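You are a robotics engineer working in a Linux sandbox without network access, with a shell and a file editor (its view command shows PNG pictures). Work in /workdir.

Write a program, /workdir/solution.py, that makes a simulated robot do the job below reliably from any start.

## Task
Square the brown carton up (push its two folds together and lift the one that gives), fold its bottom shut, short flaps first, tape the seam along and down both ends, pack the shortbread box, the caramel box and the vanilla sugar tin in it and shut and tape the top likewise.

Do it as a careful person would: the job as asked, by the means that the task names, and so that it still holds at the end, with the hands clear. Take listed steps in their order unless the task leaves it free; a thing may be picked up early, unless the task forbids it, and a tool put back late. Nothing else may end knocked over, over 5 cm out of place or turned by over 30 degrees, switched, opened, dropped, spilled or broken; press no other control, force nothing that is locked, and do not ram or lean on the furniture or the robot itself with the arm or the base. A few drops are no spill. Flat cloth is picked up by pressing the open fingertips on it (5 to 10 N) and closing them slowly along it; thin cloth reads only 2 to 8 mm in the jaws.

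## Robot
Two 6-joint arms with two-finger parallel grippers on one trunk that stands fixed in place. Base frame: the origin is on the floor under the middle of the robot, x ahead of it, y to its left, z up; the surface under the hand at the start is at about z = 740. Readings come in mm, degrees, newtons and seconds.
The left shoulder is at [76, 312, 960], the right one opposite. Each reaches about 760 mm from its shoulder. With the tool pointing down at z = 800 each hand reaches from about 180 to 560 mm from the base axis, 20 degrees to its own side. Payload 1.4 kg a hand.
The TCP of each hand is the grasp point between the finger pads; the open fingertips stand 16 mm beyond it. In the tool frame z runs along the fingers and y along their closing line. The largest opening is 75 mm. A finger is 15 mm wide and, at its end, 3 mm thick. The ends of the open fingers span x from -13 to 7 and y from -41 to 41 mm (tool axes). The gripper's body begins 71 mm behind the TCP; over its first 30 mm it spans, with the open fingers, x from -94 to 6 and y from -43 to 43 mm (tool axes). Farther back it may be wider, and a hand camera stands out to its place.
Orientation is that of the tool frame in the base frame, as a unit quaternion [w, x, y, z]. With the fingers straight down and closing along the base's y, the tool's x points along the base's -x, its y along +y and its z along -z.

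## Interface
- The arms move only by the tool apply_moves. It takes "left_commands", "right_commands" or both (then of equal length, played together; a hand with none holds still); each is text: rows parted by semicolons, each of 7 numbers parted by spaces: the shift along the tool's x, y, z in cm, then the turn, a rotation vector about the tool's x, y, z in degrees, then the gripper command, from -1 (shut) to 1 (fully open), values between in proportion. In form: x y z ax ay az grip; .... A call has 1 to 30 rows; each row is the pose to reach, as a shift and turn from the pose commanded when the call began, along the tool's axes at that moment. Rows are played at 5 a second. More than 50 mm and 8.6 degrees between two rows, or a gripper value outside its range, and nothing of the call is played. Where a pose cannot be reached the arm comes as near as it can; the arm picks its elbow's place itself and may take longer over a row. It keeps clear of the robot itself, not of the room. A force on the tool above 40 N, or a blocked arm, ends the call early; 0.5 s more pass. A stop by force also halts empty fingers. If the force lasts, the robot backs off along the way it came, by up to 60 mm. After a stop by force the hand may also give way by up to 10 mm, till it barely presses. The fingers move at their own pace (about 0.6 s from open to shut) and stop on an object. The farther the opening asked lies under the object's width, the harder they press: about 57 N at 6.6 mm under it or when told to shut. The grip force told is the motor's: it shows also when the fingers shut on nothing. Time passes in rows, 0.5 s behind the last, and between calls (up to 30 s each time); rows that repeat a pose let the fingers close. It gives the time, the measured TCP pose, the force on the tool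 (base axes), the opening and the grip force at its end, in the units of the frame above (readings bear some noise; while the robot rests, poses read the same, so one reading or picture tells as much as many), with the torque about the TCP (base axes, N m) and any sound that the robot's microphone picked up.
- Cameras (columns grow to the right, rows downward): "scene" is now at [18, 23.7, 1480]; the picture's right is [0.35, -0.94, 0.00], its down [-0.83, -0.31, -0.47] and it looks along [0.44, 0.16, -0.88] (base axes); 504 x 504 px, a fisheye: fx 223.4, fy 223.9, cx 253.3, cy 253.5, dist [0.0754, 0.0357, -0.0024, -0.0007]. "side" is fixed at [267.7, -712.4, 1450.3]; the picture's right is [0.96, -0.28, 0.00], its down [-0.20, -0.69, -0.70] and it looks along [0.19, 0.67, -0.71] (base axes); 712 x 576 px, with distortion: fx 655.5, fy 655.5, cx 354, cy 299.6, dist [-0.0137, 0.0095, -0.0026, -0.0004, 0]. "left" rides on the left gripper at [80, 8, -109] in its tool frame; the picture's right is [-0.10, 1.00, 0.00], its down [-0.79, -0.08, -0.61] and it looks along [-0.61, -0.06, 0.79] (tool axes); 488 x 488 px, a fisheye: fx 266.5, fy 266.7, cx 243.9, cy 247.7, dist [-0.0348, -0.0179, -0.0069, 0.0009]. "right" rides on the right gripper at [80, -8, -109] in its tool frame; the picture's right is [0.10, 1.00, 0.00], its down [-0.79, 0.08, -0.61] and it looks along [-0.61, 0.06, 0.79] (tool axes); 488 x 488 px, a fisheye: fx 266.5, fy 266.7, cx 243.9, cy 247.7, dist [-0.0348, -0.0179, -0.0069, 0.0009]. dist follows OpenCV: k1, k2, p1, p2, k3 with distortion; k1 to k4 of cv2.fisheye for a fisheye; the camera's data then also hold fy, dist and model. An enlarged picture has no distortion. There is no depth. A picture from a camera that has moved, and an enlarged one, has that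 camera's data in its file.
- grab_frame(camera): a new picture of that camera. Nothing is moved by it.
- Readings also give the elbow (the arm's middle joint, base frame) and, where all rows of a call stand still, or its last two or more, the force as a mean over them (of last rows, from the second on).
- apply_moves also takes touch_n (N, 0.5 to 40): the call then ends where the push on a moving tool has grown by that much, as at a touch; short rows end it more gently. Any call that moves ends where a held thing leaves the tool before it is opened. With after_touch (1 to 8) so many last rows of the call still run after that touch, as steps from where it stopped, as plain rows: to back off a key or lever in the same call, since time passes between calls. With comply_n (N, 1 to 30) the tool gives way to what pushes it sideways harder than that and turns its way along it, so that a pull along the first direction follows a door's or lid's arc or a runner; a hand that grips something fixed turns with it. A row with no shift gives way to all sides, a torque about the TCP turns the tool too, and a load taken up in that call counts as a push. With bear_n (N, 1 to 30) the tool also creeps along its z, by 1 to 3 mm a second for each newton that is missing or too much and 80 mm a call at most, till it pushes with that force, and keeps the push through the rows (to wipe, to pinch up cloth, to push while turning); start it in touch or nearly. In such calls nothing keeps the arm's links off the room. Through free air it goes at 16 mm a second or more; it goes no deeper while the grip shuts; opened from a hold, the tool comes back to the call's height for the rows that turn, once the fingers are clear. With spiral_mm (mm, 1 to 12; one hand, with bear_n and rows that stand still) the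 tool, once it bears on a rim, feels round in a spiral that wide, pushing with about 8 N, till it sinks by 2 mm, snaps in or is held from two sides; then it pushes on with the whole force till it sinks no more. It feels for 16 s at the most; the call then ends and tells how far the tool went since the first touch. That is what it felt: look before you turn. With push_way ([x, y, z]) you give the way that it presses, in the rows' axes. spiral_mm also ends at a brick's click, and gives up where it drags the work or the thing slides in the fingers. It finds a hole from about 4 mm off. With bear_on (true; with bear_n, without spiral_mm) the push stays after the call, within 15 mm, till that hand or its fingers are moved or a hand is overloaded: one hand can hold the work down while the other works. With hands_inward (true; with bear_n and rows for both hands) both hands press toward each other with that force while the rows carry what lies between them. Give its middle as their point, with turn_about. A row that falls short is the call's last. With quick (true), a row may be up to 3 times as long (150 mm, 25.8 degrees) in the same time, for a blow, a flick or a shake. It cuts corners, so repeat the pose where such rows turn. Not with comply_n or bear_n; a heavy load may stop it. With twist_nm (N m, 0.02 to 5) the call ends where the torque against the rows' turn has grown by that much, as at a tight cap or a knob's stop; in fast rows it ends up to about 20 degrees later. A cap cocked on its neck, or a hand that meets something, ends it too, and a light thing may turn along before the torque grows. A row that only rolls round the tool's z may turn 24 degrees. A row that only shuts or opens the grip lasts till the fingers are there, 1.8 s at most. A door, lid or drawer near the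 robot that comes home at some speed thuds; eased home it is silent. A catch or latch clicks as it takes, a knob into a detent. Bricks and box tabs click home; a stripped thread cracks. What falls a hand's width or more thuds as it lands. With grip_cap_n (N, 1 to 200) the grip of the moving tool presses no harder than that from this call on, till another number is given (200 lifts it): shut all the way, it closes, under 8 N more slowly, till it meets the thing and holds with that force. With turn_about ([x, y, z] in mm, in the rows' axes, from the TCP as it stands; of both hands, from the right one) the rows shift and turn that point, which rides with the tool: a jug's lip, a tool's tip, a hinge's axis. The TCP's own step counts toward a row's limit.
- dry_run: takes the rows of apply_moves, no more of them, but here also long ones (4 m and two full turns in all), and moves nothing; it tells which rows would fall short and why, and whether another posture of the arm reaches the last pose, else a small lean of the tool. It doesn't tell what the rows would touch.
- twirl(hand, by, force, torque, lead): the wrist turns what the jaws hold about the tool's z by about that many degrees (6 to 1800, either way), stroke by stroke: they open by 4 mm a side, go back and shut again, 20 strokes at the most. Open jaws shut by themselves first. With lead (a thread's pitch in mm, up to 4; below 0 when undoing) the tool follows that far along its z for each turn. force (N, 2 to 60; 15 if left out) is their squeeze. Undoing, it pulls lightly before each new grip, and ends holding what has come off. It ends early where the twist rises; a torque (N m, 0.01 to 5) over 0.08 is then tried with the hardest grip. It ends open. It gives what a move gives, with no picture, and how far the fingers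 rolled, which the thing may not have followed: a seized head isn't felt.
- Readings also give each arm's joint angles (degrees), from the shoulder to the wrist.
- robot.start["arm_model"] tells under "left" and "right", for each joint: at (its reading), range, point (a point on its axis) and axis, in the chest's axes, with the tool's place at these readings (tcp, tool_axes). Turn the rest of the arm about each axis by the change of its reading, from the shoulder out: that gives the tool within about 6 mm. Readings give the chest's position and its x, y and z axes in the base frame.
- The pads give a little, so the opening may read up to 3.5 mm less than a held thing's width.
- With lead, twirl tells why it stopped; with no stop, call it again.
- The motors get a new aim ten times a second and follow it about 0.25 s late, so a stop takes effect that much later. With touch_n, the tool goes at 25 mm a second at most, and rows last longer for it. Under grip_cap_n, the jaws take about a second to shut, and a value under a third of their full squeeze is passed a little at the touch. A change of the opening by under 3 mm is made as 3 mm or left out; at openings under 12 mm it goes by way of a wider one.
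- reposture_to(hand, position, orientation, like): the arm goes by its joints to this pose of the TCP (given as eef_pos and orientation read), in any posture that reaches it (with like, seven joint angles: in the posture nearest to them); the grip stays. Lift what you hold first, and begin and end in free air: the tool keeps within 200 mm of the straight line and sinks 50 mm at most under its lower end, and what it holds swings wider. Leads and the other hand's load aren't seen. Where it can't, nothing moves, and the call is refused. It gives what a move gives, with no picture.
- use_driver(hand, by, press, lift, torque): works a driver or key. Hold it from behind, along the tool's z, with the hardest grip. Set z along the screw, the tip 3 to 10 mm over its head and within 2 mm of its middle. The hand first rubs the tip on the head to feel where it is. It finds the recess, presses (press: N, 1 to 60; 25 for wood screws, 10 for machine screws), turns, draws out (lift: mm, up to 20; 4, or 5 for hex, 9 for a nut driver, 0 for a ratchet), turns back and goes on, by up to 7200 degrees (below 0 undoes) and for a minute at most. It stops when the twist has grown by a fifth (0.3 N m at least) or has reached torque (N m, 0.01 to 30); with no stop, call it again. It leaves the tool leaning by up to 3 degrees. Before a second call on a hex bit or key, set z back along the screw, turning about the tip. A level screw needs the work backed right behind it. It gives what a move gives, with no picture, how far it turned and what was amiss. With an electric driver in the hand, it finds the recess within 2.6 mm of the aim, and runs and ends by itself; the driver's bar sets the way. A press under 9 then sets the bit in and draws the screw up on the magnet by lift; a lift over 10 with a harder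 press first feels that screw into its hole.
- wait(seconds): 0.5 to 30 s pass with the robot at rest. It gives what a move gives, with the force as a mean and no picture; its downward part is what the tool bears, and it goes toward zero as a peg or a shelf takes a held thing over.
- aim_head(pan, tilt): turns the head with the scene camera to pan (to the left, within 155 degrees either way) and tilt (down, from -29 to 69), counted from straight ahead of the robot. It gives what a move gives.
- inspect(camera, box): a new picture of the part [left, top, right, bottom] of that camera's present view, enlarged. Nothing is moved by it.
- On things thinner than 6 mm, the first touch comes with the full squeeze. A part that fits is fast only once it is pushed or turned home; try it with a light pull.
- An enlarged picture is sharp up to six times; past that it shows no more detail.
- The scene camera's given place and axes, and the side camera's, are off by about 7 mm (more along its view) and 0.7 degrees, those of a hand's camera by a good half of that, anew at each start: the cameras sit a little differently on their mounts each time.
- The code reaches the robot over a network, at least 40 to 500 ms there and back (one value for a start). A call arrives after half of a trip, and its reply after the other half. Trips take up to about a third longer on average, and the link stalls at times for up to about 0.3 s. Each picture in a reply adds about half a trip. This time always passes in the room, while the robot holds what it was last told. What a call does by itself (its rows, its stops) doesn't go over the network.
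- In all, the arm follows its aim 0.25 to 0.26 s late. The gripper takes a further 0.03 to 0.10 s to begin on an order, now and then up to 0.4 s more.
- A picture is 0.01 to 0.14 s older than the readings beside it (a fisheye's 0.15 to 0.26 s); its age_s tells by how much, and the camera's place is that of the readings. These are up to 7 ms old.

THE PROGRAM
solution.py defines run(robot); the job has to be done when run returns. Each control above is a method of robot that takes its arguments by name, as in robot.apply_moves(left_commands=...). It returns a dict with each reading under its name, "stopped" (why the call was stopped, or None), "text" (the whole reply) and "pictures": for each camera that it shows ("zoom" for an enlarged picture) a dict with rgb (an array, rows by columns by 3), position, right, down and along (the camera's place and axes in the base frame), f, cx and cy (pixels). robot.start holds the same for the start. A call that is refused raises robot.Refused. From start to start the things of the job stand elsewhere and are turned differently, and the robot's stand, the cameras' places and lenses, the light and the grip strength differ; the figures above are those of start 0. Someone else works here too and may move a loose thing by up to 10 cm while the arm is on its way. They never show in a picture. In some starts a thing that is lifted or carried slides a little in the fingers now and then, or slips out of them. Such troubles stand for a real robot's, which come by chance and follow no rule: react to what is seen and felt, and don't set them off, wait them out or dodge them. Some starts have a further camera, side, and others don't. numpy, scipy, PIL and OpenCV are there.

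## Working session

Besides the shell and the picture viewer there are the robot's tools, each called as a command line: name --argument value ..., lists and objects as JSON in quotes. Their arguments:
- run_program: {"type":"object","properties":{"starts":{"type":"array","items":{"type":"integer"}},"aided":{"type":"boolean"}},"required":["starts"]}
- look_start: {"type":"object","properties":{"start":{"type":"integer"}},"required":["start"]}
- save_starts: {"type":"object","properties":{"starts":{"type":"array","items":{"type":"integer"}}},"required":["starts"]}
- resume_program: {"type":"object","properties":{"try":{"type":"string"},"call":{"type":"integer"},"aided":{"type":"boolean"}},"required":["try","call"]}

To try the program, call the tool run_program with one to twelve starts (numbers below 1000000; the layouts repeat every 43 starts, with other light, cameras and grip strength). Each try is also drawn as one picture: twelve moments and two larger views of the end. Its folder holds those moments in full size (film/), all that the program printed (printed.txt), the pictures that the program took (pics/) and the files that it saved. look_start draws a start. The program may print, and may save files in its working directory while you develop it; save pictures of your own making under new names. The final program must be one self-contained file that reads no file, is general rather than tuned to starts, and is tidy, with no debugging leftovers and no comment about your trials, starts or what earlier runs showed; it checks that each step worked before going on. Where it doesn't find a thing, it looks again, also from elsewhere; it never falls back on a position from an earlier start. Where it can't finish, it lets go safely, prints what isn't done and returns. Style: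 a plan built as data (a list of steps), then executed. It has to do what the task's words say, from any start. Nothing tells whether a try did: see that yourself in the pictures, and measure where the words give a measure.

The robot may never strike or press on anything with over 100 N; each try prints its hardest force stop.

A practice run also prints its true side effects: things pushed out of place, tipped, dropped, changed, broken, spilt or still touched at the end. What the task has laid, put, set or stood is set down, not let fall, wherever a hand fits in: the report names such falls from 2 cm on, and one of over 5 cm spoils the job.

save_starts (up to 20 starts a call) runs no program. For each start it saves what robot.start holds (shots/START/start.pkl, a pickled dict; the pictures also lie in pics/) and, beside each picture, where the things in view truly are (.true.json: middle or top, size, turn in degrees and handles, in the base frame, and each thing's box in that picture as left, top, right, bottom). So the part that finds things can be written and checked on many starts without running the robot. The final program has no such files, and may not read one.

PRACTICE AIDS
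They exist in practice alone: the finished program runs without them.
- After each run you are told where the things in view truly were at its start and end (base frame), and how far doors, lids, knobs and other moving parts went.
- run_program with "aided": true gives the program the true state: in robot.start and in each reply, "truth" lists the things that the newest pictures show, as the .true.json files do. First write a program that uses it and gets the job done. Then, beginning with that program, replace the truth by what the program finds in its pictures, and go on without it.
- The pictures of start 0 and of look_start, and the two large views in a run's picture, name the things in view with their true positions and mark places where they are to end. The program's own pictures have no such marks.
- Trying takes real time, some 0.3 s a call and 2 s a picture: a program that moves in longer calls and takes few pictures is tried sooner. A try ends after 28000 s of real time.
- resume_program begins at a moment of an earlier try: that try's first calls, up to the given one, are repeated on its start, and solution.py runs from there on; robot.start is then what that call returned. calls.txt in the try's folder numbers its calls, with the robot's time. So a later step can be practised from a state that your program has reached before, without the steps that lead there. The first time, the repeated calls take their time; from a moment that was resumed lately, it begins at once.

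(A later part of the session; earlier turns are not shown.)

```bash
cd /workdir/dev; ls -la; wc -l base.py rig.py calib.py see.py things.py strokes.py bench.py plan.py job.py dbg.py final.py; cat mk.sh; cat final.py; ps aux | grep python | head
```

```text
total 224
drwxr-xr-x 4 agent agent  4096 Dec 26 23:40 .
drwxr-xr-x 8 agent agent  4096 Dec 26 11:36 ..
-rw-r--r-- 1 agent agent 11703 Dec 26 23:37 base.py
-rw-r--r-- 1 agent agent 12027 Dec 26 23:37 bench.py
drwxr-xr-x 2 agent agent  4096 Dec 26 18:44 cache
-rw-r--r-- 1 agent agent  9174 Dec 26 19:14 calib.py
-rw-r--r-- 1 agent agent  6997 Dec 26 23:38 dbg.py
-rw-r--r-- 1 agent agent    64 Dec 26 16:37 dbg0.py
-rw-r--r-- 1 agent agent    31 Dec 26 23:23 e.py
-rw-r--r-- 1 agent agent  4402 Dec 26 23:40 fake.py
-rw-r--r-- 1 agent agent   749 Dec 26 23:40 final.py
-rw-r--r-- 1 agent agent 24531 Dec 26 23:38 job.py
-rw-r--r-- 1 agent agent  1314 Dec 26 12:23 lay.py
-rw-r--r-- 1 agent agent  2391 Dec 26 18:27 lib.py
-rw-r--r-- 1 agent agent  1373 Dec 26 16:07 lint.py
-rwxr-xr-x 1 agent agent   519 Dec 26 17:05 mk.sh
-rw-r--r-- 1 agent agent   787 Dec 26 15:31 mkworld.py
-rw-r--r-- 1 agent agent  1663 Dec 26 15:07 off.py
drwxr-xr-x 2 agent agent  4096 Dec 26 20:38 old
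-rw-r--r-- 1 agent agent    61 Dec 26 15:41 parts.txt
-rw-r--r-- 1 agent agent 18710 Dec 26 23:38 plan.py
-rwxr-xr-x 1 agent agent   372 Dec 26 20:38 pr.sh
-rw-r--r-- 1 agent agent 10045 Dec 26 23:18 rig.py
-rw-r--r-- 1 agent agent  6253 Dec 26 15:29 see.py
-rwxr-xr-x 1 agent agent  1347 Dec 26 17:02 sheet.py
-rw-r--r-- 1 agent agent 16761 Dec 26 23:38 strokes.py
-rw-r--r-- 1 agent agent   198 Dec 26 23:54 t.py
-rw-r--r-- 1 agent agent  1167 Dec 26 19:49 t2.py
-rw-r--r-- 1 agent agent  1168 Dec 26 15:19 tcal.py
-rw-r--r-- 1 agent agent  3925 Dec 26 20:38 things.py
-rw-r--r-- 1 agent agent  1398 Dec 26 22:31 x_fold.py
-rw-r--r-- 1 agent agent   758 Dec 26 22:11 x_sq.py
   314 base.py
   221 rig.py
   179 calib.py
   130 see.py
    78 things.py
   334 strokes.py
   233 bench.py
   321 plan.py
   542 job.py
   128 dbg.py
    24 final.py
  2504 total
#!/bin/bash
# usage: mk.sh exp.py [run[_start] checkpoint] -> builds ../solution.py from the parts
cd /workdir/dev
cat base.py rig.py $(cat parts.txt 2>/dev/null) dbg.py > ../solution.py
if [ -n "$2" ]; then r=${2%_*}; s='*'; [[ $2 == *_* ]] && s=${2#*_}; d=$(ls -d /workdir/runs/$(printf %03d $r)_start$s); f=$(find $d -name ck_$3.txt | head -1); echo "RESUME = $(cat $f)" >> ../solution.py; echo "try $(basename $d) call $(grep -o "^{'calls':[0-9]*" $f | cut -d: -f2)"; fi
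cat $1 >> ../solution.py && python3 lint.py


def carry_out(job, what, step, *arguments):
    """Does a step, and begins it anew after trouble. Tells whether it has worked out."""
    for job.attempt in range(ATTEMPTS):
        try:
            if job.attempt:
                job.recover()
            step(job, *arguments)
            return True
        except Exception as trouble:
            print("Trying to %s: %s" % (what, trouble))
    return False


def run(robot):
    job = Job(robot)
    for number, step in enumerate(PLAN):
        if not carry_out(job, *step):
            for ending in ENDING:
                carry_out(job, *ending)
            print("Not done:", "; ".join(what for what, *_ in PLAN[number:]))
            return
    print("The carton is packed and taped.")
agent    14639  0.0  0.0   4320  2696 ?        S    23:55   0:00 grep python
```

```bash
cd /workdir/dev; cat base.py
```

```text
import math
import re
from collections import namedtuple
from itertools import islice, product

import cv2
import numpy as np
from scipy import ndimage, optimize
from scipy.spatial.transform import Rotation

X, Y, Z = np.eye(3)
HANDS = ("left", "right")
SIGN = {"left": 1.0, "right": -1.0}


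# ---------------------------------------------------------------- geometry

def vec(*v):
    return np.array(v, float)


def unit(v):
    v = np.asarray(v, float)
    return v / max(np.linalg.norm(v), 1e-9)


def cross(a, b):
    return vec(a[1] * b[2] - a[2] * b[1], a[2] * b[0] - a[0] * b[2], a[0] * b[1] - a[1] * b[0])


def sin(degrees):
    return math.sin(math.radians(degrees))


def cos(degrees):
    return math.cos(math.radians(degrees))


def turn(axis, degrees):
    return cv2.Rodrigues(unit(axis) * math.radians(degrees))[0]


def rotvec(matrix):
    return np.degrees(Rotation.from_matrix(matrix).as_rotvec())


def from_rotvec(v):
    return Rotation.from_rotvec(np.radians(v)).as_matrix()


def wrap(degrees, period=360.0):
    return (degrees + period / 2) % period - period / 2


def aim(z, x):
    """Tool axes with the fingers along z and the camera's side towards x."""
    z = unit(z)
    x = unit(np.asarray(x, float) - z * np.dot(x, z))
    return np.array([x, cross(z, x), z]).T


DOWN, FORWARD = aim(-Z, -X), aim(X, -Z)


class Pose:
    """A rigid frame: origin p (mm) and axes R (columns)."""

    def __init__(self, p=(0, 0, 0), R=np.eye(3)):
        self.p, self.R = np.array(p, float), np.array(R, float)

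    def __mul__(self, other):
        return Pose(self.p + self.R @ other.p, self.R @ other.R)

    def inv(self):
        return Pose(-self.R.T @ self.p, self.R.T)

    def at(self, *point):
        return np.asarray(point[0] if len(point) == 1 else point, float) @ self.R.T + self.p

    def local(self, point):
        return (np.asarray(point, float) - self.p) @ self.R

    def moved(self, shift):
        return Pose(self.p + shift, self.R)

    def along(self, *shift):
        return Pose(self.at(*shift), self.R)

    def turned(self, axis, degrees, about=None):
        about = self.p if about is None else np.asarray(about, float)
        R = turn(axis, degrees)
        return Pose(about + R @ (self.p - about), R @ self.R)

    def blend(self, other, t):
        return Pose(self.p + t * (other.p - self.p), from_rotvec(t * rotvec(other.R @ self.R.T)) @ self.R)

    def gap(self, other):
        return np.linalg.norm(other.p - self.p), np.linalg.norm(rotvec(other.R @ self.R.T))

    @property
    def yaw(self):
        return math.degrees(math.atan2(self.R[1, 0], self.R[0, 0]))

    def __repr__(self):
        return "[%.1f %.1f %.1f | x %.2f %.2f %.2f | z %.2f %.2f %.2f]" % (*self.p, *self.R[:, 0], *self.R[:, 2])


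def flat_pose(x, y, z, yaw):
    return Pose((x, y, z), turn(Z, yaw))


# ---------------------------------------------------------------- arm model

UPPER_ARM, FOREARM, WRIST, HAND, TCP_OFFSET = 264.0, (245.0, 60.0), 74.0, 166.3, 44.0
TIP = 16.0
STIFFNESS = vec(80, 80, 80, 10, 10, 10)
LEAD, SIDEWAYS_LEAD = 100.0, 135.0
JOINT_RANGE = np.array([[-148, 173], [-88, 118], [2, 175], [-88, 88], [2, 178], [-118, 118]], float)


def arm_base(hand):
    return vec(60.0, 300.0 * SIGN[hand], 960.0)


def joints_for(hand, pose):
    """The six joint angles that give a tool pose; the arm is stretched out toward one that is too far."""
    x, z = pose.R[:, 0], pose.R[:, 2]
    wrist = pose.p - TCP_OFFSET * x - HAND * z - arm_base(hand)
    heading = math.atan2(wrist[1], wrist[0])
    out = vec(math.cos(heading), math.sin(heading), 0)
    side = cross(Z, out)
    pitch = math.atan2(-z[2], z @ out)
    r = wrist @ out - WRIST * math.cos(pitch) - 20.0
    h = wrist[2] + WRIST * math.sin(pitch)
    lower = math.hypot(*FOREARM)
    cosine = np.clip((r * r + h * h - UPPER_ARM ** 2 - lower ** 2) / (2 * UPPER_ARM * lower), -1, 1)
    bend = math.acos(cosine)
    q2 = math.atan2(r, h) - math.atan2(lower * math.sin(bend), UPPER_ARM + lower * cosine)
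    q3 = bend + math.atan2(FOREARM[1], FOREARM[0])
    q4 = pitch - (q2 + q3 - math.pi / 2)
    q5 = math.asin(np.clip(z @ side, -1, 1))
    level_x = -out * math.sin(pitch) - Z * math.cos(pitch)
    q6 = math.atan2(cross(level_x, x) @ z, level_x @ x)
    s = SIGN[hand]
    q = np.degrees([-s * heading, q2, q3, q4, math.pi / 2 + s * q5, -s * q6])
    q[3] = wrap(q[3])
    return q


def arm_chain(hand, q):
    """A point on each joint's axis, these axes, and the tool's pose."""
    s = SIGN[hand]
    R = turn(Z, -s * q[0])
    pitch_axis = R[:, 1]
    shoulder = arm_base(hand) + R @ vec(20, 0, 0)
    R = R @ turn(Y, q[1])
    elbow = shoulder + R @ vec(0, 0, UPPER_ARM)
    R = R @ turn(Y, q[2] - 90)
    wrist = elbow + R @ vec(FOREARM[0], 0, FOREARM[1])
    R = R @ turn(Y, q[3])
    swivel, swivel_axis = wrist + R @ vec(WRIST, 0, 0), s * R[:, 2]
    R = R @ turn(Z, s * (q[4] - 90)) @ turn(X, -s * q[5])
    return (np.array([arm_base(hand), shoulder, elbow, wrist, swivel, swivel]),
            np.array([-s * Z, pitch_axis, pitch_axis, pitch_axis, swivel_axis, -s * R[:, 0]]),
            Pose(swivel + R @ vec(HAND, 0, -TCP_OFFSET), R @ FORWARD))


def tool_at(hand, q):
    return arm_chain(hand, q)[2]


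def torques(hand, q, force, point):
    """The joint torques (N m) with which a point of the tool exerts a force."""
    points, axes, _ = arm_chain(hand, q)
    return np.cross(axes, point - points) @ force / 1000


def pressing(hand, pose, force, point, lead=LEAD):
    """The command under which the soft arm rests at a pose while a point of it exerts a force.

    The command leads the tool by a limited way only, or the arm would count as blocked.
    """
    q = joints_for(hand, pose)
    give = np.degrees(torques(hand, q, force, point) / STIFFNESS)
    return tool_at(hand, q + give * lead / max(lead, pose.gap(tool_at(hand, q + give))[0]))


def margin(hand, pose):
    """Degrees left to the nearest joint limit; below zero the pose is out of reach."""
    q = joints_for(hand, pose)
    return min(np.min(q - JOINT_RANGE[:, 0]), np.min(JOINT_RANGE[:, 1] - q), q[2] - 22.0)


# ---------------------------------------------------------------- room taken by the arms

TABLE = 740.0
STAND = Pose((0, 0, 790)), vec(172, 407, 107)


def hand_balls(opening):
    """Balls (x, y, z, radius) in the tool frame that cover the gripper and its camera, from the tips on."""
    finger = np.array([(0, 2, 11, 6), (-2, 4, 0, 8), (-8, 7, -14, 13), (-20, 10, -32, 18), (-5, 12, -50, 14),
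                       (-40, 12, -48, 18), (-75, 12, -62, 20)]) + vec(0, opening / 2, 0, 0)
    half = np.vstack([finger, [(x, 25, -88, 20) for x in (-12, -44, -76)]])
    return np.vstack([np.hstack([half, half * vec(1, -1, 1, 1)]).reshape(-1, 4),
                      [(-44, 0, -120, 38), (-44, 0, -166, 40), (15, 0, -125, 16), (45, 0, -128, 16), (80, 0, -120, 27)]])


def arm_balls(hand, q, balls):
    """Centres and radii of the balls that cover the whole arm, for many postures at once."""
    q = np.radians(np.atleast_2d(q))
    s = SIGN[hand]

    def about(axis, angles):
        return Rotation.from_rotvec(angles[:, None] * axis).as_matrix()

    R = about(Z, -s * q[:, 0])
    shoulder = arm_base(hand) + R @ vec(20, 0, 0)
    R = R @ about(Y, q[:, 1])
    elbow = shoulder + R @ vec(0, 0, UPPER_ARM)
    R = R @ about(Y, q[:, 2] - math.pi / 2)
    knuckle, wrist = (elbow + R @ vec(along, 0, FOREARM[1]) for along in (40, FOREARM[0]))
    R = R @ about(Y, q[:, 3])
    swivel, motor = (wrist + R @ vec(WRIST, 0, up) for up in (0, 62))
    R = R @ about(Z, s * (q[:, 4] - math.pi / 2)) @ about(X, -s * q[:, 5])
    on_tool = vec(HAND, 0, -TCP_OFFSET) + balls[:, :3] @ FORWARD.T
    spans = (shoulder, elbow, 4), (knuckle, wrist, 6), (swivel, motor, 2)
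    links = [np.linspace(a, b, n, axis=1) for a, b, n in spans]
    centres = np.concatenate([swivel[:, None] + np.einsum("nij,kj->nki", R, on_tool), *links], axis=1)
    return centres, np.r_[balls[:, 3], np.full(12, 44.0)]


def box_distance(points, frame, half):
    q = np.abs(frame.local(points)) - half
    return np.linalg.norm(np.maximum(q, 0), axis=-1) + np.minimum(q.max(-1), 0)


def panel_distance(points, corner, u, v):
    a, b = (np.clip((points - corner) @ side / (side @ side), 0, 1)[..., None] for side in (u, v))
    return np.linalg.norm(points - corner - a * u - b * v, axis=-1)


def clearance(arm, boxes=(), other_arm=None):
    """The least distance from an arm to the table, the robot's stand, the boxes and the other arm."""
    centres, radii = arm
    near = np.minimum(centres[..., 2] - TABLE, np.linalg.norm(centres[..., :2], axis=-1) - 45.0)
    for frame, half in (STAND, *boxes):
        near = np.minimum(near, box_distance(centres, frame, half))
    if other_arm is not None:
        for centre, radius in zip(other_arm[0][0], other_arm[1]):
            near = np.minimum(near, np.linalg.norm(centres - centre, axis=-1) - radius)
    return (near - radii).min(-1)


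# ---------------------------------------------------------------- cameras

class View:
    """A picture with its camera: projects points and casts rays."""

    def __init__(self, data):
        self.rgb = data["rgb"]
        self.pose = Pose(data["position"], np.column_stack([data["right"], data["down"], data["along"]]))
        self.f = vec(data["f"], data.get("fy", data["f"]))
        self.c = vec(data["cx"], data["cy"])
        self.k = np.array(data["dist"], float) if data.get("model") == "fisheye" else None
        self.clear = np.ones(self.rgb.shape[:2], np.uint8)

    def hide(self, centres, radii):
        """Notes the parts of the picture that balls cover."""
        depths = self.pose.local(centres)[:, 2]
        for (u, v), radius, depth in zip(self.project(centres), radii, depths):
            if depth > radius + 20:
                cv2.circle(self.clear, (int(u), int(v)), int(self.f[0] * (radius + 2) / depth), 0, -1)

    def bent(self, angle):
        a2 = angle * angle
        return angle * (1 + a2 * (self.k[0] + a2 * (self.k[1] + a2 * (self.k[2] + a2 * self.k[3]))))

    def project(self, points):
        q = self.pose.local(points)
        if self.k is None:
            return q[..., :2] / np.maximum(q[..., 2:], 1e-6) * self.f + self.c
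        r = np.maximum(np.linalg.norm(q[..., :2], axis=-1, keepdims=True), 1e-9)
        return q[..., :2] / r * self.bent(np.minimum(np.arctan2(r, q[..., 2:]), 1.5)) * self.f + self.c

    def rays(self, pixels):
        d = (np.asarray(pixels, float) - self.c) / self.f
        if self.k is None:
            q = np.concatenate([d, np.ones(d.shape[:-1] + (1,))], -1)
            q /= np.linalg.norm(q, axis=-1, keepdims=True)
        else:
            r = np.maximum(np.linalg.norm(d, axis=-1, keepdims=True), 1e-9)
            table = np.linspace(0, 1.5, 300)
            angle = np.interp(r, self.bent(table), table)
            q = np.concatenate([d / r * np.sin(angle), np.cos(angle)], -1)
        return q @ self.pose.R.T

    def on_level(self, pixels, z):
        d = self.rays(pixels)
        return self.pose.p + d * ((z - self.pose.p[2]) / d[..., 2:])

    def shows(self, points):
        uv = self.project(points)
        return np.all((uv > 2) & (uv < vec(*self.rgb.shape[1::-1]) - 3), axis=-1)

    def sample(self, points, image=None):
        uv = self.project(points).astype(np.float32)
        image = self.rgb if image is None else image
        return cv2.remap(image, uv[..., 0], uv[..., 1], cv2.INTER_LINEAR, borderMode=cv2.BORDER_REPLICATE)


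def level_grid(xs, ys, z, pitch):
    x, y = np.meshgrid(np.arange(*xs, pitch), np.arange(*ys, pitch), indexing="ij")
    return np.stack([x, y, np.full(x.shape, z)], -1)
```

```bash
cd /workdir/dev; cat rig.py
```

```text
# ---------------------------------------------------------------- motion

class Trouble(Exception):
    """A step did not work out."""


Key = namedtuple("Key", "pose force point", defaults=(None, None))
Key.__doc__ = "A tool pose at which a point of the tool (the fingertip, if none is given) exerts a force."


def other(hand):
    return "left" if hand == "right" else "right"


def tip_at(point, R):
    return Pose(point - TIP * R[:, 2], R)


def aim_of(hand, key, lead=LEAD):
    """The pose to command for a pose or a key."""
    if isinstance(key, Pose) or key.force is None:
        return key if isinstance(key, Pose) else key.pose
    return pressing(hand, key.pose, key.force, key.pose.at(0, 0, TIP) if key.point is None else key.point, lead)


class Rig:
    """The robot, moved by true poses in the base frame."""

    def __init__(self, robot):
        self.robot = robot
        self.now = dict(robot.start)
        self.bias, self.head_fix, self.head = {h: Bias(h) for h in HANDS}, Pose(), None
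        self.told = {h: self.read(h) for h in HANDS}
        self.sent = {h: self.pose(h) for h in HANDS}
        self.jaw = {h: min(1.0, self.opening(h) / 37.5 - 1) for h in HANDS}
        self.carried = {h: np.zeros((0, 4)) for h in HANDS}
        self.load = {h: None for h in HANDS}
        self.adrift = {h: False for h in HANDS}
        self.boxes = {}
        self.heard = []
        self.dice = np.random.default_rng(0)

    def call(self, name, **arguments):
        reply = getattr(self.robot, name)(**arguments)
        self.now.update(reply)
        self.heard += [word.strip() for row in reply["text"].splitlines() if row.startswith("heard:")
                       for word in row[6:].split(",")]
        return reply

    def read(self, hand):
        w, x, y, z = self.now[hand + "_orientation"]
        return Pose(self.now[hand + "_eef_pos"], Rotation.from_quat([x, y, z, w]).as_matrix())

    def pose(self, hand):
        return self.bias[hand].true(self.read(hand))

    def tip(self, hand):
        return self.pose(hand).at(0, 0, TIP)

    def force(self, hand):
        return np.array(self.now[hand + "_contact_force"], float)

    def opening(self, hand):
        return self.now[hand + "_opening"]

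    def adopt(self, biases, head_fix):
        self.bias, self.head_fix = biases, head_fix
        self.sent = {h: biases[h].true(self.told[h]) for h in HANDS}

    def correct(self, hand, shift):
        """Takes the hand to lie by a shift off where it was thought to be."""
        self.bias[hand].base = self.bias[hand].base.moved(shift)
        self.sent[hand] = self.sent[hand].moved(shift)

    def look(self, point=None, radius=None):
        """The head's whole picture, or an enlarged one of the room around a point."""
        if point is None:
            view = self.head = View(self.call("grab_frame", camera="scene")["pictures"]["scene"])
        else:
            half = radius * self.head.f[0] / np.linalg.norm(point - self.head.pose.p)
            middle = np.clip(self.head.project(point), half, vec(*self.head.clear.shape[::-1]) - half)
            box = [int(v) for v in (*(middle - half), *(middle + half))]
            view = View(self.call("inspect", camera="scene", box=box)["pictures"]["zoom"])
        view.pose = self.head_fix * view.pose
        for hand in HANDS:
            centres, radii = self.arm(hand)
            view.hide(centres[0], radii)
        return view

    def snapshot(self, hand):
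        """A hand camera's picture, with the camera's place as told."""
        self.call("wait", seconds=0.5)
        return View(self.call("grab_frame", camera=hand)["pictures"][hand])

    def glance(self, hand):
        """A hand camera's picture, with the camera's true place and the gripper left out."""
        view = self.snapshot(hand)
        view.pose = self.bias[hand].camera(self.read(hand), view.pose)
        balls = hand_balls(self.opening(hand))[:20]
        view.hide(self.pose(hand).at(balls[:, :3]), balls[:, 3])
        return view

    def command(self, hand, pose):
        """What the motors are told, so that the tool and its load come to a pose."""
        if self.load[hand] is not None:
            weight, point = self.load[hand]
            pose = pressing(hand, pose, weight * Z, pose.at(point))
        return self.bias[hand].read(pose)

    def play(self, rows, **options):
        """Plays equally long lists of poses, one for each hand. Tells why it stopped early."""
        for first in range(0, len(next(iter(rows.values()))), 30):
            told = {h: [self.command(h, pose) for pose in poses[first:first + 30]] for h, poses in rows.items()}
            commands = {h + "_commands": "; ".join(
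                "%.3f %.3f %.3f %.3f %.3f %.3f %.3f" % (*(step.p / 10), *rotvec(step.R), self.jaw[h])
                for step in (self.told[h].inv() * pose for pose in poses)) for h, poses in told.items()}
            reply = self.call("apply_moves", **commands, **options)
            stopped = reply["stopped"]
            short = [float(mm) for mm in re.findall(r"short by ([\d.]+) mm", reply["text"])]
            if max(short, default=0) > 15:
                stopped = stopped or "out of reach"
            for hand, poses in rows.items():
                self.adrift[hand] |= bool(stopped or short)
                self.told[hand] = self.read(hand) if stopped else told[hand][-1]
                self.sent[hand] = self.pose(hand) if stopped else poses[first:first + 30][-1]
            if stopped:
                return stopped
        return None

    def move(self, ways, step=20.0, swing=5.0, hold=0, **options):
        """Straight lines through poses or keys; the hands reach their n-th ones together."""
        rows, at = {h: [] for h in ways}, {h: self.sent[h] for h in ways}
        for i in range(max(map(len, ways.values()))):
            goal = {h: aim_of(h, way[min(i, len(way) - 1)]) for h, way in ways.items()}
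            n = max(1, math.ceil(np.max([np.divide(at[h].gap(goal[h]), (step, swing)) for h in ways]) - 1e-6))
            for h in ways:
                rows[h] += [at[h].blend(goal[h], (k + 1) / n) for k in range(n)]
            at = goal
        stopped = self.play({h: r + r[-1:] * hold for h, r in rows.items()}, **options)
        if stopped and "touch_n" not in options:
            raise Trouble("a move was stopped: %s" % stopped)
        return stopped

    def go(self, hand, *way, **options):
        return self.move({hand: way}, **options)

    def set_jaws(self, width, *hands):
        """The opening that the hands take up during their next move."""
        for hand in hands:
            self.jaw[hand] = float(np.clip(width / 37.5 - 1, -1, 1))

    def grip(self, hand, width, rows=4, **options):
        self.set_jaws(width, hand)
        self.play({hand: [self.sent[hand]] * rows}, **options)
        return self.opening(hand)

    def arm(self, hand, q=None):
        opening = max(self.opening(hand), 37.5 * (self.jaw[hand] + 1))
        balls = np.vstack([hand_balls(opening), self.carried[hand]])
        return arm_balls(hand, joints_for(hand, self.pose(hand)) if q is None else q, balls)

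    def route(self, hand, start, goal, wanted=30.0):
        """Postures from start to goal that keep clear of what is known to stand around."""
        neighbour = self.arm(other(hand))

        def room(q):
            return clearance(self.arm(hand, q), self.boxes.values(), neighbour)

        def ways(bends):
            return np.clip(start + (goal - start) * t + humps @ bends, *(JOINT_RANGE + (5, -5)).T)

        t = np.linspace(0, 1, 25)[:, None]
        ends = np.minimum(room(np.array([start, goal])) - 3.0, wanted)
        weights = vec(3, 3, 2.5, 2, 1.5, 1)
        humps = np.hstack([np.sin(math.pi * t), np.sin(2 * math.pi * t) / 2, np.sin(3 * math.pi * t) / 3])
        need = np.minimum(wanted, np.minimum(ends[0] + 200 * t[:, 0], ends[1] + 200 * (1 - t[:, 0])))
        best, spread = np.zeros((3, 6)), 0.0
        for attempt in range(20):
            bends = best + spread * self.dice.normal(size=(60 if spread else 1, 3, 6))
            bends[0] = best
            q = ways(bends)
            lack = np.maximum(need - room(q.reshape(-1, 6)).reshape(len(q), -1), 0)
            cost = 10 * lack.sum(1) + np.linalg.norm(np.diff(q, axis=1) * weights, axis=-1).sum(1)
            k = np.argmin(cost)
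            best, spread = bends[k], 18.0 * 0.9 ** attempt
            if lack[k].max() < 1.0 and attempt % 5 == 0:
                break
        if lack[k].max() > 15.0:
            raise Trouble("no free way for the %s arm" % hand)
        return q[k]

    def travel(self, hand, goal):
        """Takes a hand through free air to a pose."""
        if margin(hand, goal) < 0:
            raise Trouble("out of the %s arm's reach" % hand)
        if np.all(np.array(self.sent[hand].gap(goal)) < 1.0):
            return
        way = self.route(hand, joints_for(hand, self.sent[hand]), joints_for(hand, goal))
        fine = np.column_stack([np.interp(np.linspace(0, 24, 241), np.arange(25), column) for column in way.T])
        poses = [tool_at(hand, q) for q in fine] + [goal]
        rows, last = [], self.sent[hand]
        for pose, following in zip(poses, poses[1:]):
            if np.any(np.array(last.gap(following)) > (36.0, 7.0)):
                rows.append(pose)
                last = pose
        if self.play({hand: rows + [goal]}):
            raise Trouble("the %s arm was stopped on its way" % hand)
        if self.adrift[hand]:
            self.anchor(hand)

    def anchor(self, hand):
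        """Gives the motors their aim outright: after a move that fell short it is known only roughly."""
        x, y, z, w = Rotation.from_matrix(self.told[hand].R).as_quat()
        try:
            self.call("reposture_to", hand=hand, position=self.told[hand].p.tolist(), orientation=[w, x, y, z],
                      like=list(self.now[hand + "_joint angles"]))
            self.adrift[hand] = False
        except self.robot.Refused:
            pass
```

```bash
cd /workdir/dev; cat plan.py
```

```text
# ---------------------------------------------------------------- choosing how and where

AMPLE, ENOUGH = 15.0, 3.0
ARMS_APART = 35.0


def poses_of(keys):
    return [key if isinstance(key, Pose) else key.pose for key in keys]


def lead_for(hand, key):
    """How far the command has to lead the tool for the whole force of a key."""
    return key.pose.gap(aim_of(hand, key, 10 * LEAD))[0]


def arm_in(hand, poses, opening, padding=0.0):
    """The balls that cover an arm in some poses, with a padding around its links."""
    balls = hand_balls(opening)
    centres, radii = arm_balls(hand, [joints_for(hand, pose) for pose in poses], balls)
    return centres, radii + padding * (np.arange(len(radii)) >= len(balls))


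class Planner:
    """Picks, among the ways to do a thing, one that the arms reach with room to spare."""

    def __init__(self, bench):
        self.bench = bench

    def ease(self, hand, keys, opening=0.0, carried=(), beside=None, panels=(), ignore=("carton",)):
        """The least of the joints' margins (degrees) and of the room around the arm, weighted alike.

        The arm is to keep clear of the other hand's key beside it, and all but the fingers' ends of the panels.
        """
        least = AMPLE
        for pose in poses_of(keys):
            least = min(least, margin(hand, pose))
            if least < 0:
                return -50.0
        least = min(least, *(margin(hand, aim_of(hand, key)) + 4 for key in keys))
        postures = [joints_for(hand, pose) for pose in poses_of(keys)]
        arm = arm_balls(hand, postures, np.vstack([hand_balls(opening)[6:], *carried]))
        boxes = [box for name, box in self.bench.boxes.items() if name not in ignore]
        room = [clearance(arm, boxes).min()]
        if beside is not None:
            aims = arm_in(hand, [aim_of(hand, key) for key in keys], opening)
            room += [clearance(arm, (), arm_in(other(hand), [beside.pose], PIN_OPENING, ARMS_APART + 10)).min(),
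                     clearance(aims, (), arm_in(other(hand), [aim_of(other(hand), beside)], 25, ARMS_APART)).min()]
        room += [2 * (panel_distance(arm[0], *panel) - arm[1]).min() for panel in panels]
        return min(least, min(room) / 1.5 + 3)

    def both(self, strokes):
        return min(self.ease(hand, keys) for hand, keys in strokes.items())

    @staticmethod
    def best(options, judge, wanted=AMPLE):
        """The ease of the first option that is as easy as wanted, or else of the easiest, and that option."""
        best = -99.0, None
        for option in options:
            best = max(best, (judge(*option), option), key=lambda pair: pair[0])
            if best[0] >= wanted:
                break
        return best

    def footing(self, frame, half, ignore=("carton",), overhang=10):
        """How far a rectangle on the table stays from the table's edge and from the things on it."""
        rim = frame.at(outline(-vec(*half, 0), 2 * half[0] * X, 2 * half[1] * Y, 15)[:, :3]) * (1, 1, 0) + (TABLE + 5) * Z
        return min(rim[:, 0].min() - self.bench.edge + overhang,
                   *(box_distance(rim, *box).min() for name, box in self.bench.boxes.items() if name not in ignore))

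    def folding(self, carton, side, wanted=10):
        """The hand with which to fold a flap, and its roll, tilt and slope; a long flap takes a stiff posture."""
        def judge(hand, *how):
            keys = fold_stroke(carton, side, -3, *how)[::3]
            ease = self.ease(hand, keys, panels=panels)
            return min(ease, AMPLE + (0.9 * LEAD - lead_for(hand, keys[1])) / 2) if ease > 0 and side % 2 else ease

        options = product(HANDS, range(-165, 181, 15), range(-45, 46, 15), (22, 17))
        options = sorted(options, key=lambda how: abs(how[1]) / 3 + abs(how[2]) + abs(how[3] - 22))
        panels = placed([flap_panel(k, 0 if k % 2 else 85) for k in range(4) if k % 2 != side % 2], carton)
        return self.best(options, judge, wanted)

    def taping(self, carton, wanted=AMPLE, leans=(15, 25, 5, 35)):
        """The ease of the whole run with the gun, the lean of the grip on it, and how the left hand holds and pins."""
        def running(grip, places, beside=None):
            return self.ease("right", tape_stroke(carton, grip, places), 22, gun_balls(grip), beside, ignore=both)

        def helping(grip, places, stroke):
            ease = self.ease("left", stroke[:1] + stroke[-1:], PIN_OPENING, ignore=both)
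            return ease if ease < 0 else min(ease, running(grip, places, stroke[-1]))

        def judge(lean):
            grip, first, last = gun_grip(lean), up_the_end(5)[::2] + ON_TO_THE_TOP[::2], down_the_end(7) + cutting(57)[1:]
            least = running(grip, first + ALONG_THE_SEAM + last + OFF_THE_END)
            if least < 0:
                return least
            held, hold = self.best(product((60, 70, 50), (0, -20, 20)),
                                   lambda *how: helping(grip, first[::4], hold_stroke(carton, *how)), wanted)
            pinned, pin = self.best(product((0, 180), (60, 72), (-55, -40, -70)),
                                    lambda *how: helping(grip, last, pin_stroke(carton, *how)), wanted)
            hows[lean] = lean, hold, pin
            return min(least, held, pinned)

        both, hows = ("carton", "gun"), {}
        ease, (lean,) = self.best(zip(leans), judge, wanted)
        return ease, hows.get(lean)

    def handling(self, poses, grip):
        """How easily the gun is taken by a grip, or laid down, at some poses."""
        return self.ease("right", [key for pose in poses for key in reaching(pose * grip)], 55, ignore=["gun"])

    def gun_moving(self, gun, goal):
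        """The grip by which the gun is best moved from one pose to another."""
        grips = [(gun_grip(lean, working),) for working in (False, True) for lean in (15, 0, 30, -15)]
        return self.best(grips, lambda grip: self.handling((gun, goal), grip), 10)

    def parking(self, gun, grip):
        """A pose for the gun, near the one it has, in which the hand reaches a grip."""
        def judge(place):
            room = min(self.footing(place.along(x, y, 0), half, ("gun", "gun board"), 150)
                       for x, y, half in ((-70, -18, (80, 25)), (75, 0, (85, 65))))
            ease = min(self.handling([place], grip), room / 2)
            return min(ease, self.gun_moving(gun, place)[0]) if ease > 0 else ease

        places = [gun.turned(Z, yaw, gun.at(GUN_HUB)).moved(vec(x, y, 0))
                  for yaw in range(-60, 121, 10) for x in (0, -30, 30, -60) for y in (0, -20, 20)]
        return self.best(zip(sorted(places, key=lambda place: np.dot(gun.gap(place), (0.2, 1)))), judge, 10)

    def sealing(self, carton, wanted):
        least = self.taping(carton, wanted)[0]
        for side in range(4):
            least = min(least, self.folding(carton, side, wanted)[0]) if least > ENOUGH else least
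        return least

    def sealing_place(self, height):
        """A free place where all flaps can be folded and taped."""
        usual = flat_pose(450, -150, TABLE + height, 130)
        places = [usual.moved(vec(x, y, 0)).turned(Z, yaw) for x in range(-105, 40, 15) for y in range(-120, 41, 20)
                  for yaw in (-15, -12, -8, -4, 0, 2)]
        places = [(place, self.footing(place, vec(*HALF) + 2))
                  for place in sorted(places, key=lambda place: np.dot(usual.gap(place), (1, 3)))]
        ease, (place, _) = self.best([(place, room) for place, room in places if room > 10][:80],
                                     lambda place, room: min(self.sealing(place, 10), room / 2), 10)
        if ease < 0:
            raise Trouble("there is no place to seal the carton at")
        return place

    def elbow_room(self, flat, along):
        """The room around the flat carton, and for a finger beside each of its folds."""
        left, right = (self.footing(flat.along(along, y, 0), (25, 2)) for y in (112, -265))
        return min(left - 8, right - 6, self.footing(flat.along(0, -75, 0), (126, 186), overhang=35) + 3)

    def squeezing(self, flat):
        """How easily the flat carton is squeezed where it lies, and where and with what tilt the fingers do it."""
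        def judge(*how):
            hardest = [arm_in(hand, [aim_of(hand, key, SIDEWAYS_LEAD)], 0) for hand, key in squeeze_keys(flat, *how, 25, 6).items()]
            room = min((box_distance(centres, *STAND) - radii).min() for centres, radii in hardest)
            return min(self.elbow_room(flat, how[0]), self.both(squeeze_strokes(flat, *how)), room / 2 + 5)

        return self.best(((along, tilt) for tilt in (8, 0, 14) for along in (0, -25, 25)), judge, 10)

    def flat_place(self, flat):
        """Where to slide the flat carton, so that it can be squeezed and later be raised by its near end."""
        def room(place):
            return min((place.at(0, -60, 0)[0] - 365) / 5, self.elbow_room(place, 0), 9)

        def judge(place):
            return min(room(place), self.squeezing(place)[0])

        places = [flat.moved(vec(x, y, 0)).turned(Z, yaw, flat.at(x, y - 75, 0))
                  for x in range(-60, 101, 20) for y in range(-48, 49, 6) for yaw in (0, -8, 8)]
        places.sort(key=lambda place: np.dot(flat.gap(place), (1, 4)) - 30 * room(place))
        ease, (place,) = self.best(zip(places[:40]), judge, room(places[0]) - 1)
        return flat if judge(flat) > min(ease - 3, ENOUGH) else place

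    def overturning(self, tube, skew):
        """How far to slide the leaning carton while tipping it over, and where and with what tilt the fingers do it."""
        def judge(shift, *how):
            strokes, away, over = overturn_strokes(tube, skew, shift, *how)
            room = self.footing(tube.along(0, 22 - shift, 0), (126, HALF[0] + 22))
            return min(room + 10, self.both(strokes), self.ease("left", [away]), self.ease("right", over))

        shifts = sorted((100, 65, 35, 0), key=lambda shift: abs(tube.p[1] - shift + 160))
        return self.best(product(shifts, (0, -25, 25), (15, 25, 5, 35)), judge, 8)

    @staticmethod
    def flap_grips(side, bend):
        """The grips on a flap with which the hand stays clear of the carton, before and after it shuts."""
        def room(grip, flap, opening):
            balls = hand_balls(opening)
            centres = flap_grip(Pose(), side, *grip, bend, flap).at(balls[:, :3])
            return min((panel_distance(centres, *panel) - balls[:, 3])[14 * (k == 4 + side and not opening):].min()
                       for k, panel in enumerate(carton_panels([-flap * (k == side) for k in range(4)], TALL)))

        grips = [(facing, roll, -share * roll) for roll in sorted(range(-70, 71, 10), key=abs)
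                 for facing in (1, -1) for share in (0.4, 1.0)]
        return [grip for grip in grips if min(room(grip, 0, PINCH_OPENING), room(grip, bend, 0)) > 2]

    def raising(self, lying, height, goal):
        """The place, a goal or one near it, at which to stand the carton up, and the hand and its grip on the upper flap."""
        def keys(place, grip, bend, sag=0):
            return pinch_stroke(raising(lying, place, height, bend, sag), 3, grip)

        def judge(place, hand, grip, bend, sag):
            return min(self.ease(hand, keys(place, grip, bend, sag)[4:], 30), starts[hand, grip, bend]) - sag / 12

        starts = {(hand, grip, bend): self.ease(hand, keys(goal, grip, bend)[:4], PINCH_OPENING) - bend / 15 - abs(grip[2]) / 40
                  for bend in (15, 28, 40, 50) for grip in self.flap_grips(3, bend) for hand in HANDS}
        hows = sorted(starts, key=starts.get, reverse=True)
        hows = [how for how in hows if starts[how] > min(4, starts[hows[0]] - 2)]
        places = [flat_pose(x, y, TABLE + height, heading) for x in range(290, 460, 25) for y in range(-280, 30, 35)
                  for heading in (80, 95, 110)]
        places = [place for place in sorted(places, key=lambda place: np.dot(goal.gap(place), (1, 2)))
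                  if self.footing(place, vec(*HALF) + 2) > 14]
        return self.best([(goal, *how, sag) for sag in (0, 12) for how in hows]
                         + [(place, *how, sag) for sag in (0, 12) for place in places[:30] for how in hows[:12]], judge, 4)

    def clamping(self, path, wanted=10):
        """The ease of clamping the carton along a path, and how each hand is turned for it."""
        def judge(hand, *how):
            keys = clamp_stroke(hand, path, *how)
            ease = self.ease(hand, keys[-1:2:-2] + keys[:2])
            for (pose, _), key in ((path[0], keys[3]), (path[-1], keys[-3])) if ease > 0 else ():
                room = box_distance(key.pose.at(balls[:, :3]), pose * path[0][0].inv() * box, half) - balls[:, 3]
                ease = min(ease, room.min() + 6)
            return ease

        (box, half), balls, turned, least, hows = self.bench.boxes["carton"], hand_balls(0)[6:], path[-1][1], AMPLE, {}
        options = list(product((0, 30, 60, -30, 90, -60, 120, -90), (45, 35, 60), range(0, 106, 15)))
        options.sort(key=lambda how: abs(how[2] - turned / 2 - 20) / 2 + abs(how[0]) / 3 + abs(how[1] - 45))
        for hand in HANDS[::-1]:
            ease, hows[hand] = self.best(options, lambda *how: judge(hand, *how), wanted)
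            least = min(least, ease)
            if least < 0:
                break
        return least, hows

    def pulling(self, carton, goal):
        """The hand that best slides the carton by its near flap, and its grip on that."""
        return self.best(product(HANDS[::-1], self.flap_grips(1, 0)),
                         lambda hand, grip: self.ease(hand, pull_stroke(carton, goal, grip), PINCH_OPENING), 7)

    def towing(self, carton, goal):
        """The hand that best slides the carton by its top, and the heading and tilt of its fingers."""
        options = product(HANDS[::-1], (0, -25, 25), (25, 40, 10, 55))
        return self.best(options, lambda hand, *how: self.ease(hand, tow_stroke(carton, goal, *how), 70), 7)

    def rolling_place(self, carton):
        """A free place near the carton, from which the hands can roll it over."""
        places = [flat_pose(x, y, carton.p[2], yaw) for x in range(360, 460, 20) for y in range(-220, -100, 20) for yaw in (112, 100)]
        places.sort(key=lambda place: np.dot(carton.gap(place), (1, 3)))
        return self.best(zip(places), lambda place: self.footing(place, vec(*HALF) + 2))[1][0]

    def rolling(self, start, goal):
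        """The path along which to roll the carton over to a free place, from which it can be stood up at a goal."""
        def judge(place, follow):
            ease = self.clamping(rolling(start, place, follow), 7)[0]
            return min(ease, self.raising(place, SHORT, goal)[0] + 3) if ease > ENOUGH else ease - 20

        usual = flat_pose(420, -170, TABLE, 12)
        places = [usual.moved(vec(x, y, 0)).turned(Z, yaw) for x in range(-75, 60, 25) for y in range(-90, 150, 30)
                  for yaw in (-24, -12, 0, 12)]
        places = [place for place in sorted(places, key=lambda place: np.dot(usual.gap(place), (1, 3)))
                  if self.footing(place, (TALL / 2, HALF[0] + 2)) > 8]
        return self.best(product(places[:25], (65, 90)), judge, 7)

    def taking(self, hand, name, place, *how):
        """How easily a hand takes one of the goods from a place, or leaves it there."""
        pose = place * goods_grip(2 * self.bench.boxes[name][1], PACKING[name][0], *how)
        return self.ease(hand, [pose, reaching(pose)[0], pose.moved(30 * Z)], 75, ignore=[name])

    def picking(self, hand, name, place):
        """How a hand best takes one of the goods from a place; the right one has to hold it squarely."""
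        hows = [(1,), (-1,)] if hand == "right" else sorted(
            product((1, -1), range(-60, 61, 15), range(-21, 22, 7), (0, -10, 10, -18, 18)),
            key=lambda how: np.dot(np.abs(how[1:]), (1, 2.5, 2.5)))
        return self.best(hows, lambda *how: self.taking(hand, name, place, *how), 6)

    def free_spots(self, name):
        """Places on the bare table between the arms for one of the goods, with room for the fingers."""
        half = self.bench.boxes[name][1]
        places = [flat_pose(x, y, TABLE + half[2], yaw) for x in range(250, 480, 15) for y in range(-120, 141, 15)
                  for yaw in range(0, 180, 20)]
        places.sort(key=lambda place: math.hypot(place.p[0] - 340, place.p[1]))
        return (place for place in places if self.footing(place, half[:2] + (0, 10), [name], 5) > 10)

    def relaying(self, name, pitch):
        """A place at which the left hand can leave one of the goods for the right one, and which way it faces there."""
        def judge(place, facing):
            ease = self.taking("left", name, place, facing, pitch)
            return min(ease, self.picking("right", name, place)[0]) if ease > 0 else ease

        return self.best(((place, facing) for place in islice(self.free_spots(name), 100) for facing in (1, -1)), judge, 7)

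    def packing(self, carton, name):
        """The ease of lowering one of the goods into the carton, and the stroke that does it."""
        size, lane = 2 * self.bench.boxes[name][1], PACKING[name][1]
        strokes = [lane_stroke(carton, size, lane, facing, lean) if lane else top_stroke(carton, size, 40, lean)
                   for lean in (0, 6, 12) for facing in (1, -1)]
        ease, (stroke,) = self.best(zip(strokes), lambda keys: self.ease("right", keys, size[1], ignore=("carton", name)), 7)
        return ease, stroke

    def filling(self, carton, names):
        """How easily some goods are brought into the carton, were it to stand at a place."""
        boxes, kept = self.bench.boxes, self.bench.boxes["carton"]
        boxes["carton"] = carton.along(0, 0, FLAP - TALL / 2), vec(HALF[0] + 2, HALF[1] + 6, TALL / 2)
        least = min(self.packing(carton, name)[0] for name in names)
        if least > 0:
            least = min(least, self.relaying(names[0], 0)[0])
        boxes["carton"] = kept
        return least

    def packing_place(self, names):
        """A free place for filling the carton, as near as can be to where it will be sealed."""
        sealing = self.sealing_place(SHORT)
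        places = [sealing.moved(vec(x, y, 0)).turned(Z, yaw) for x in range(-75, 30, 25) for y in range(-150, 31, 30)
                  for yaw in (0, -15, -30)]
        places = [place for place in sorted(places, key=lambda place: np.dot(sealing.gap(place), (1, 2)))
                  if self.footing(place, vec(*HALF) + 2) > 10]
        return self.best(zip(places), lambda place: self.filling(place, names), 7)[1][0]
```

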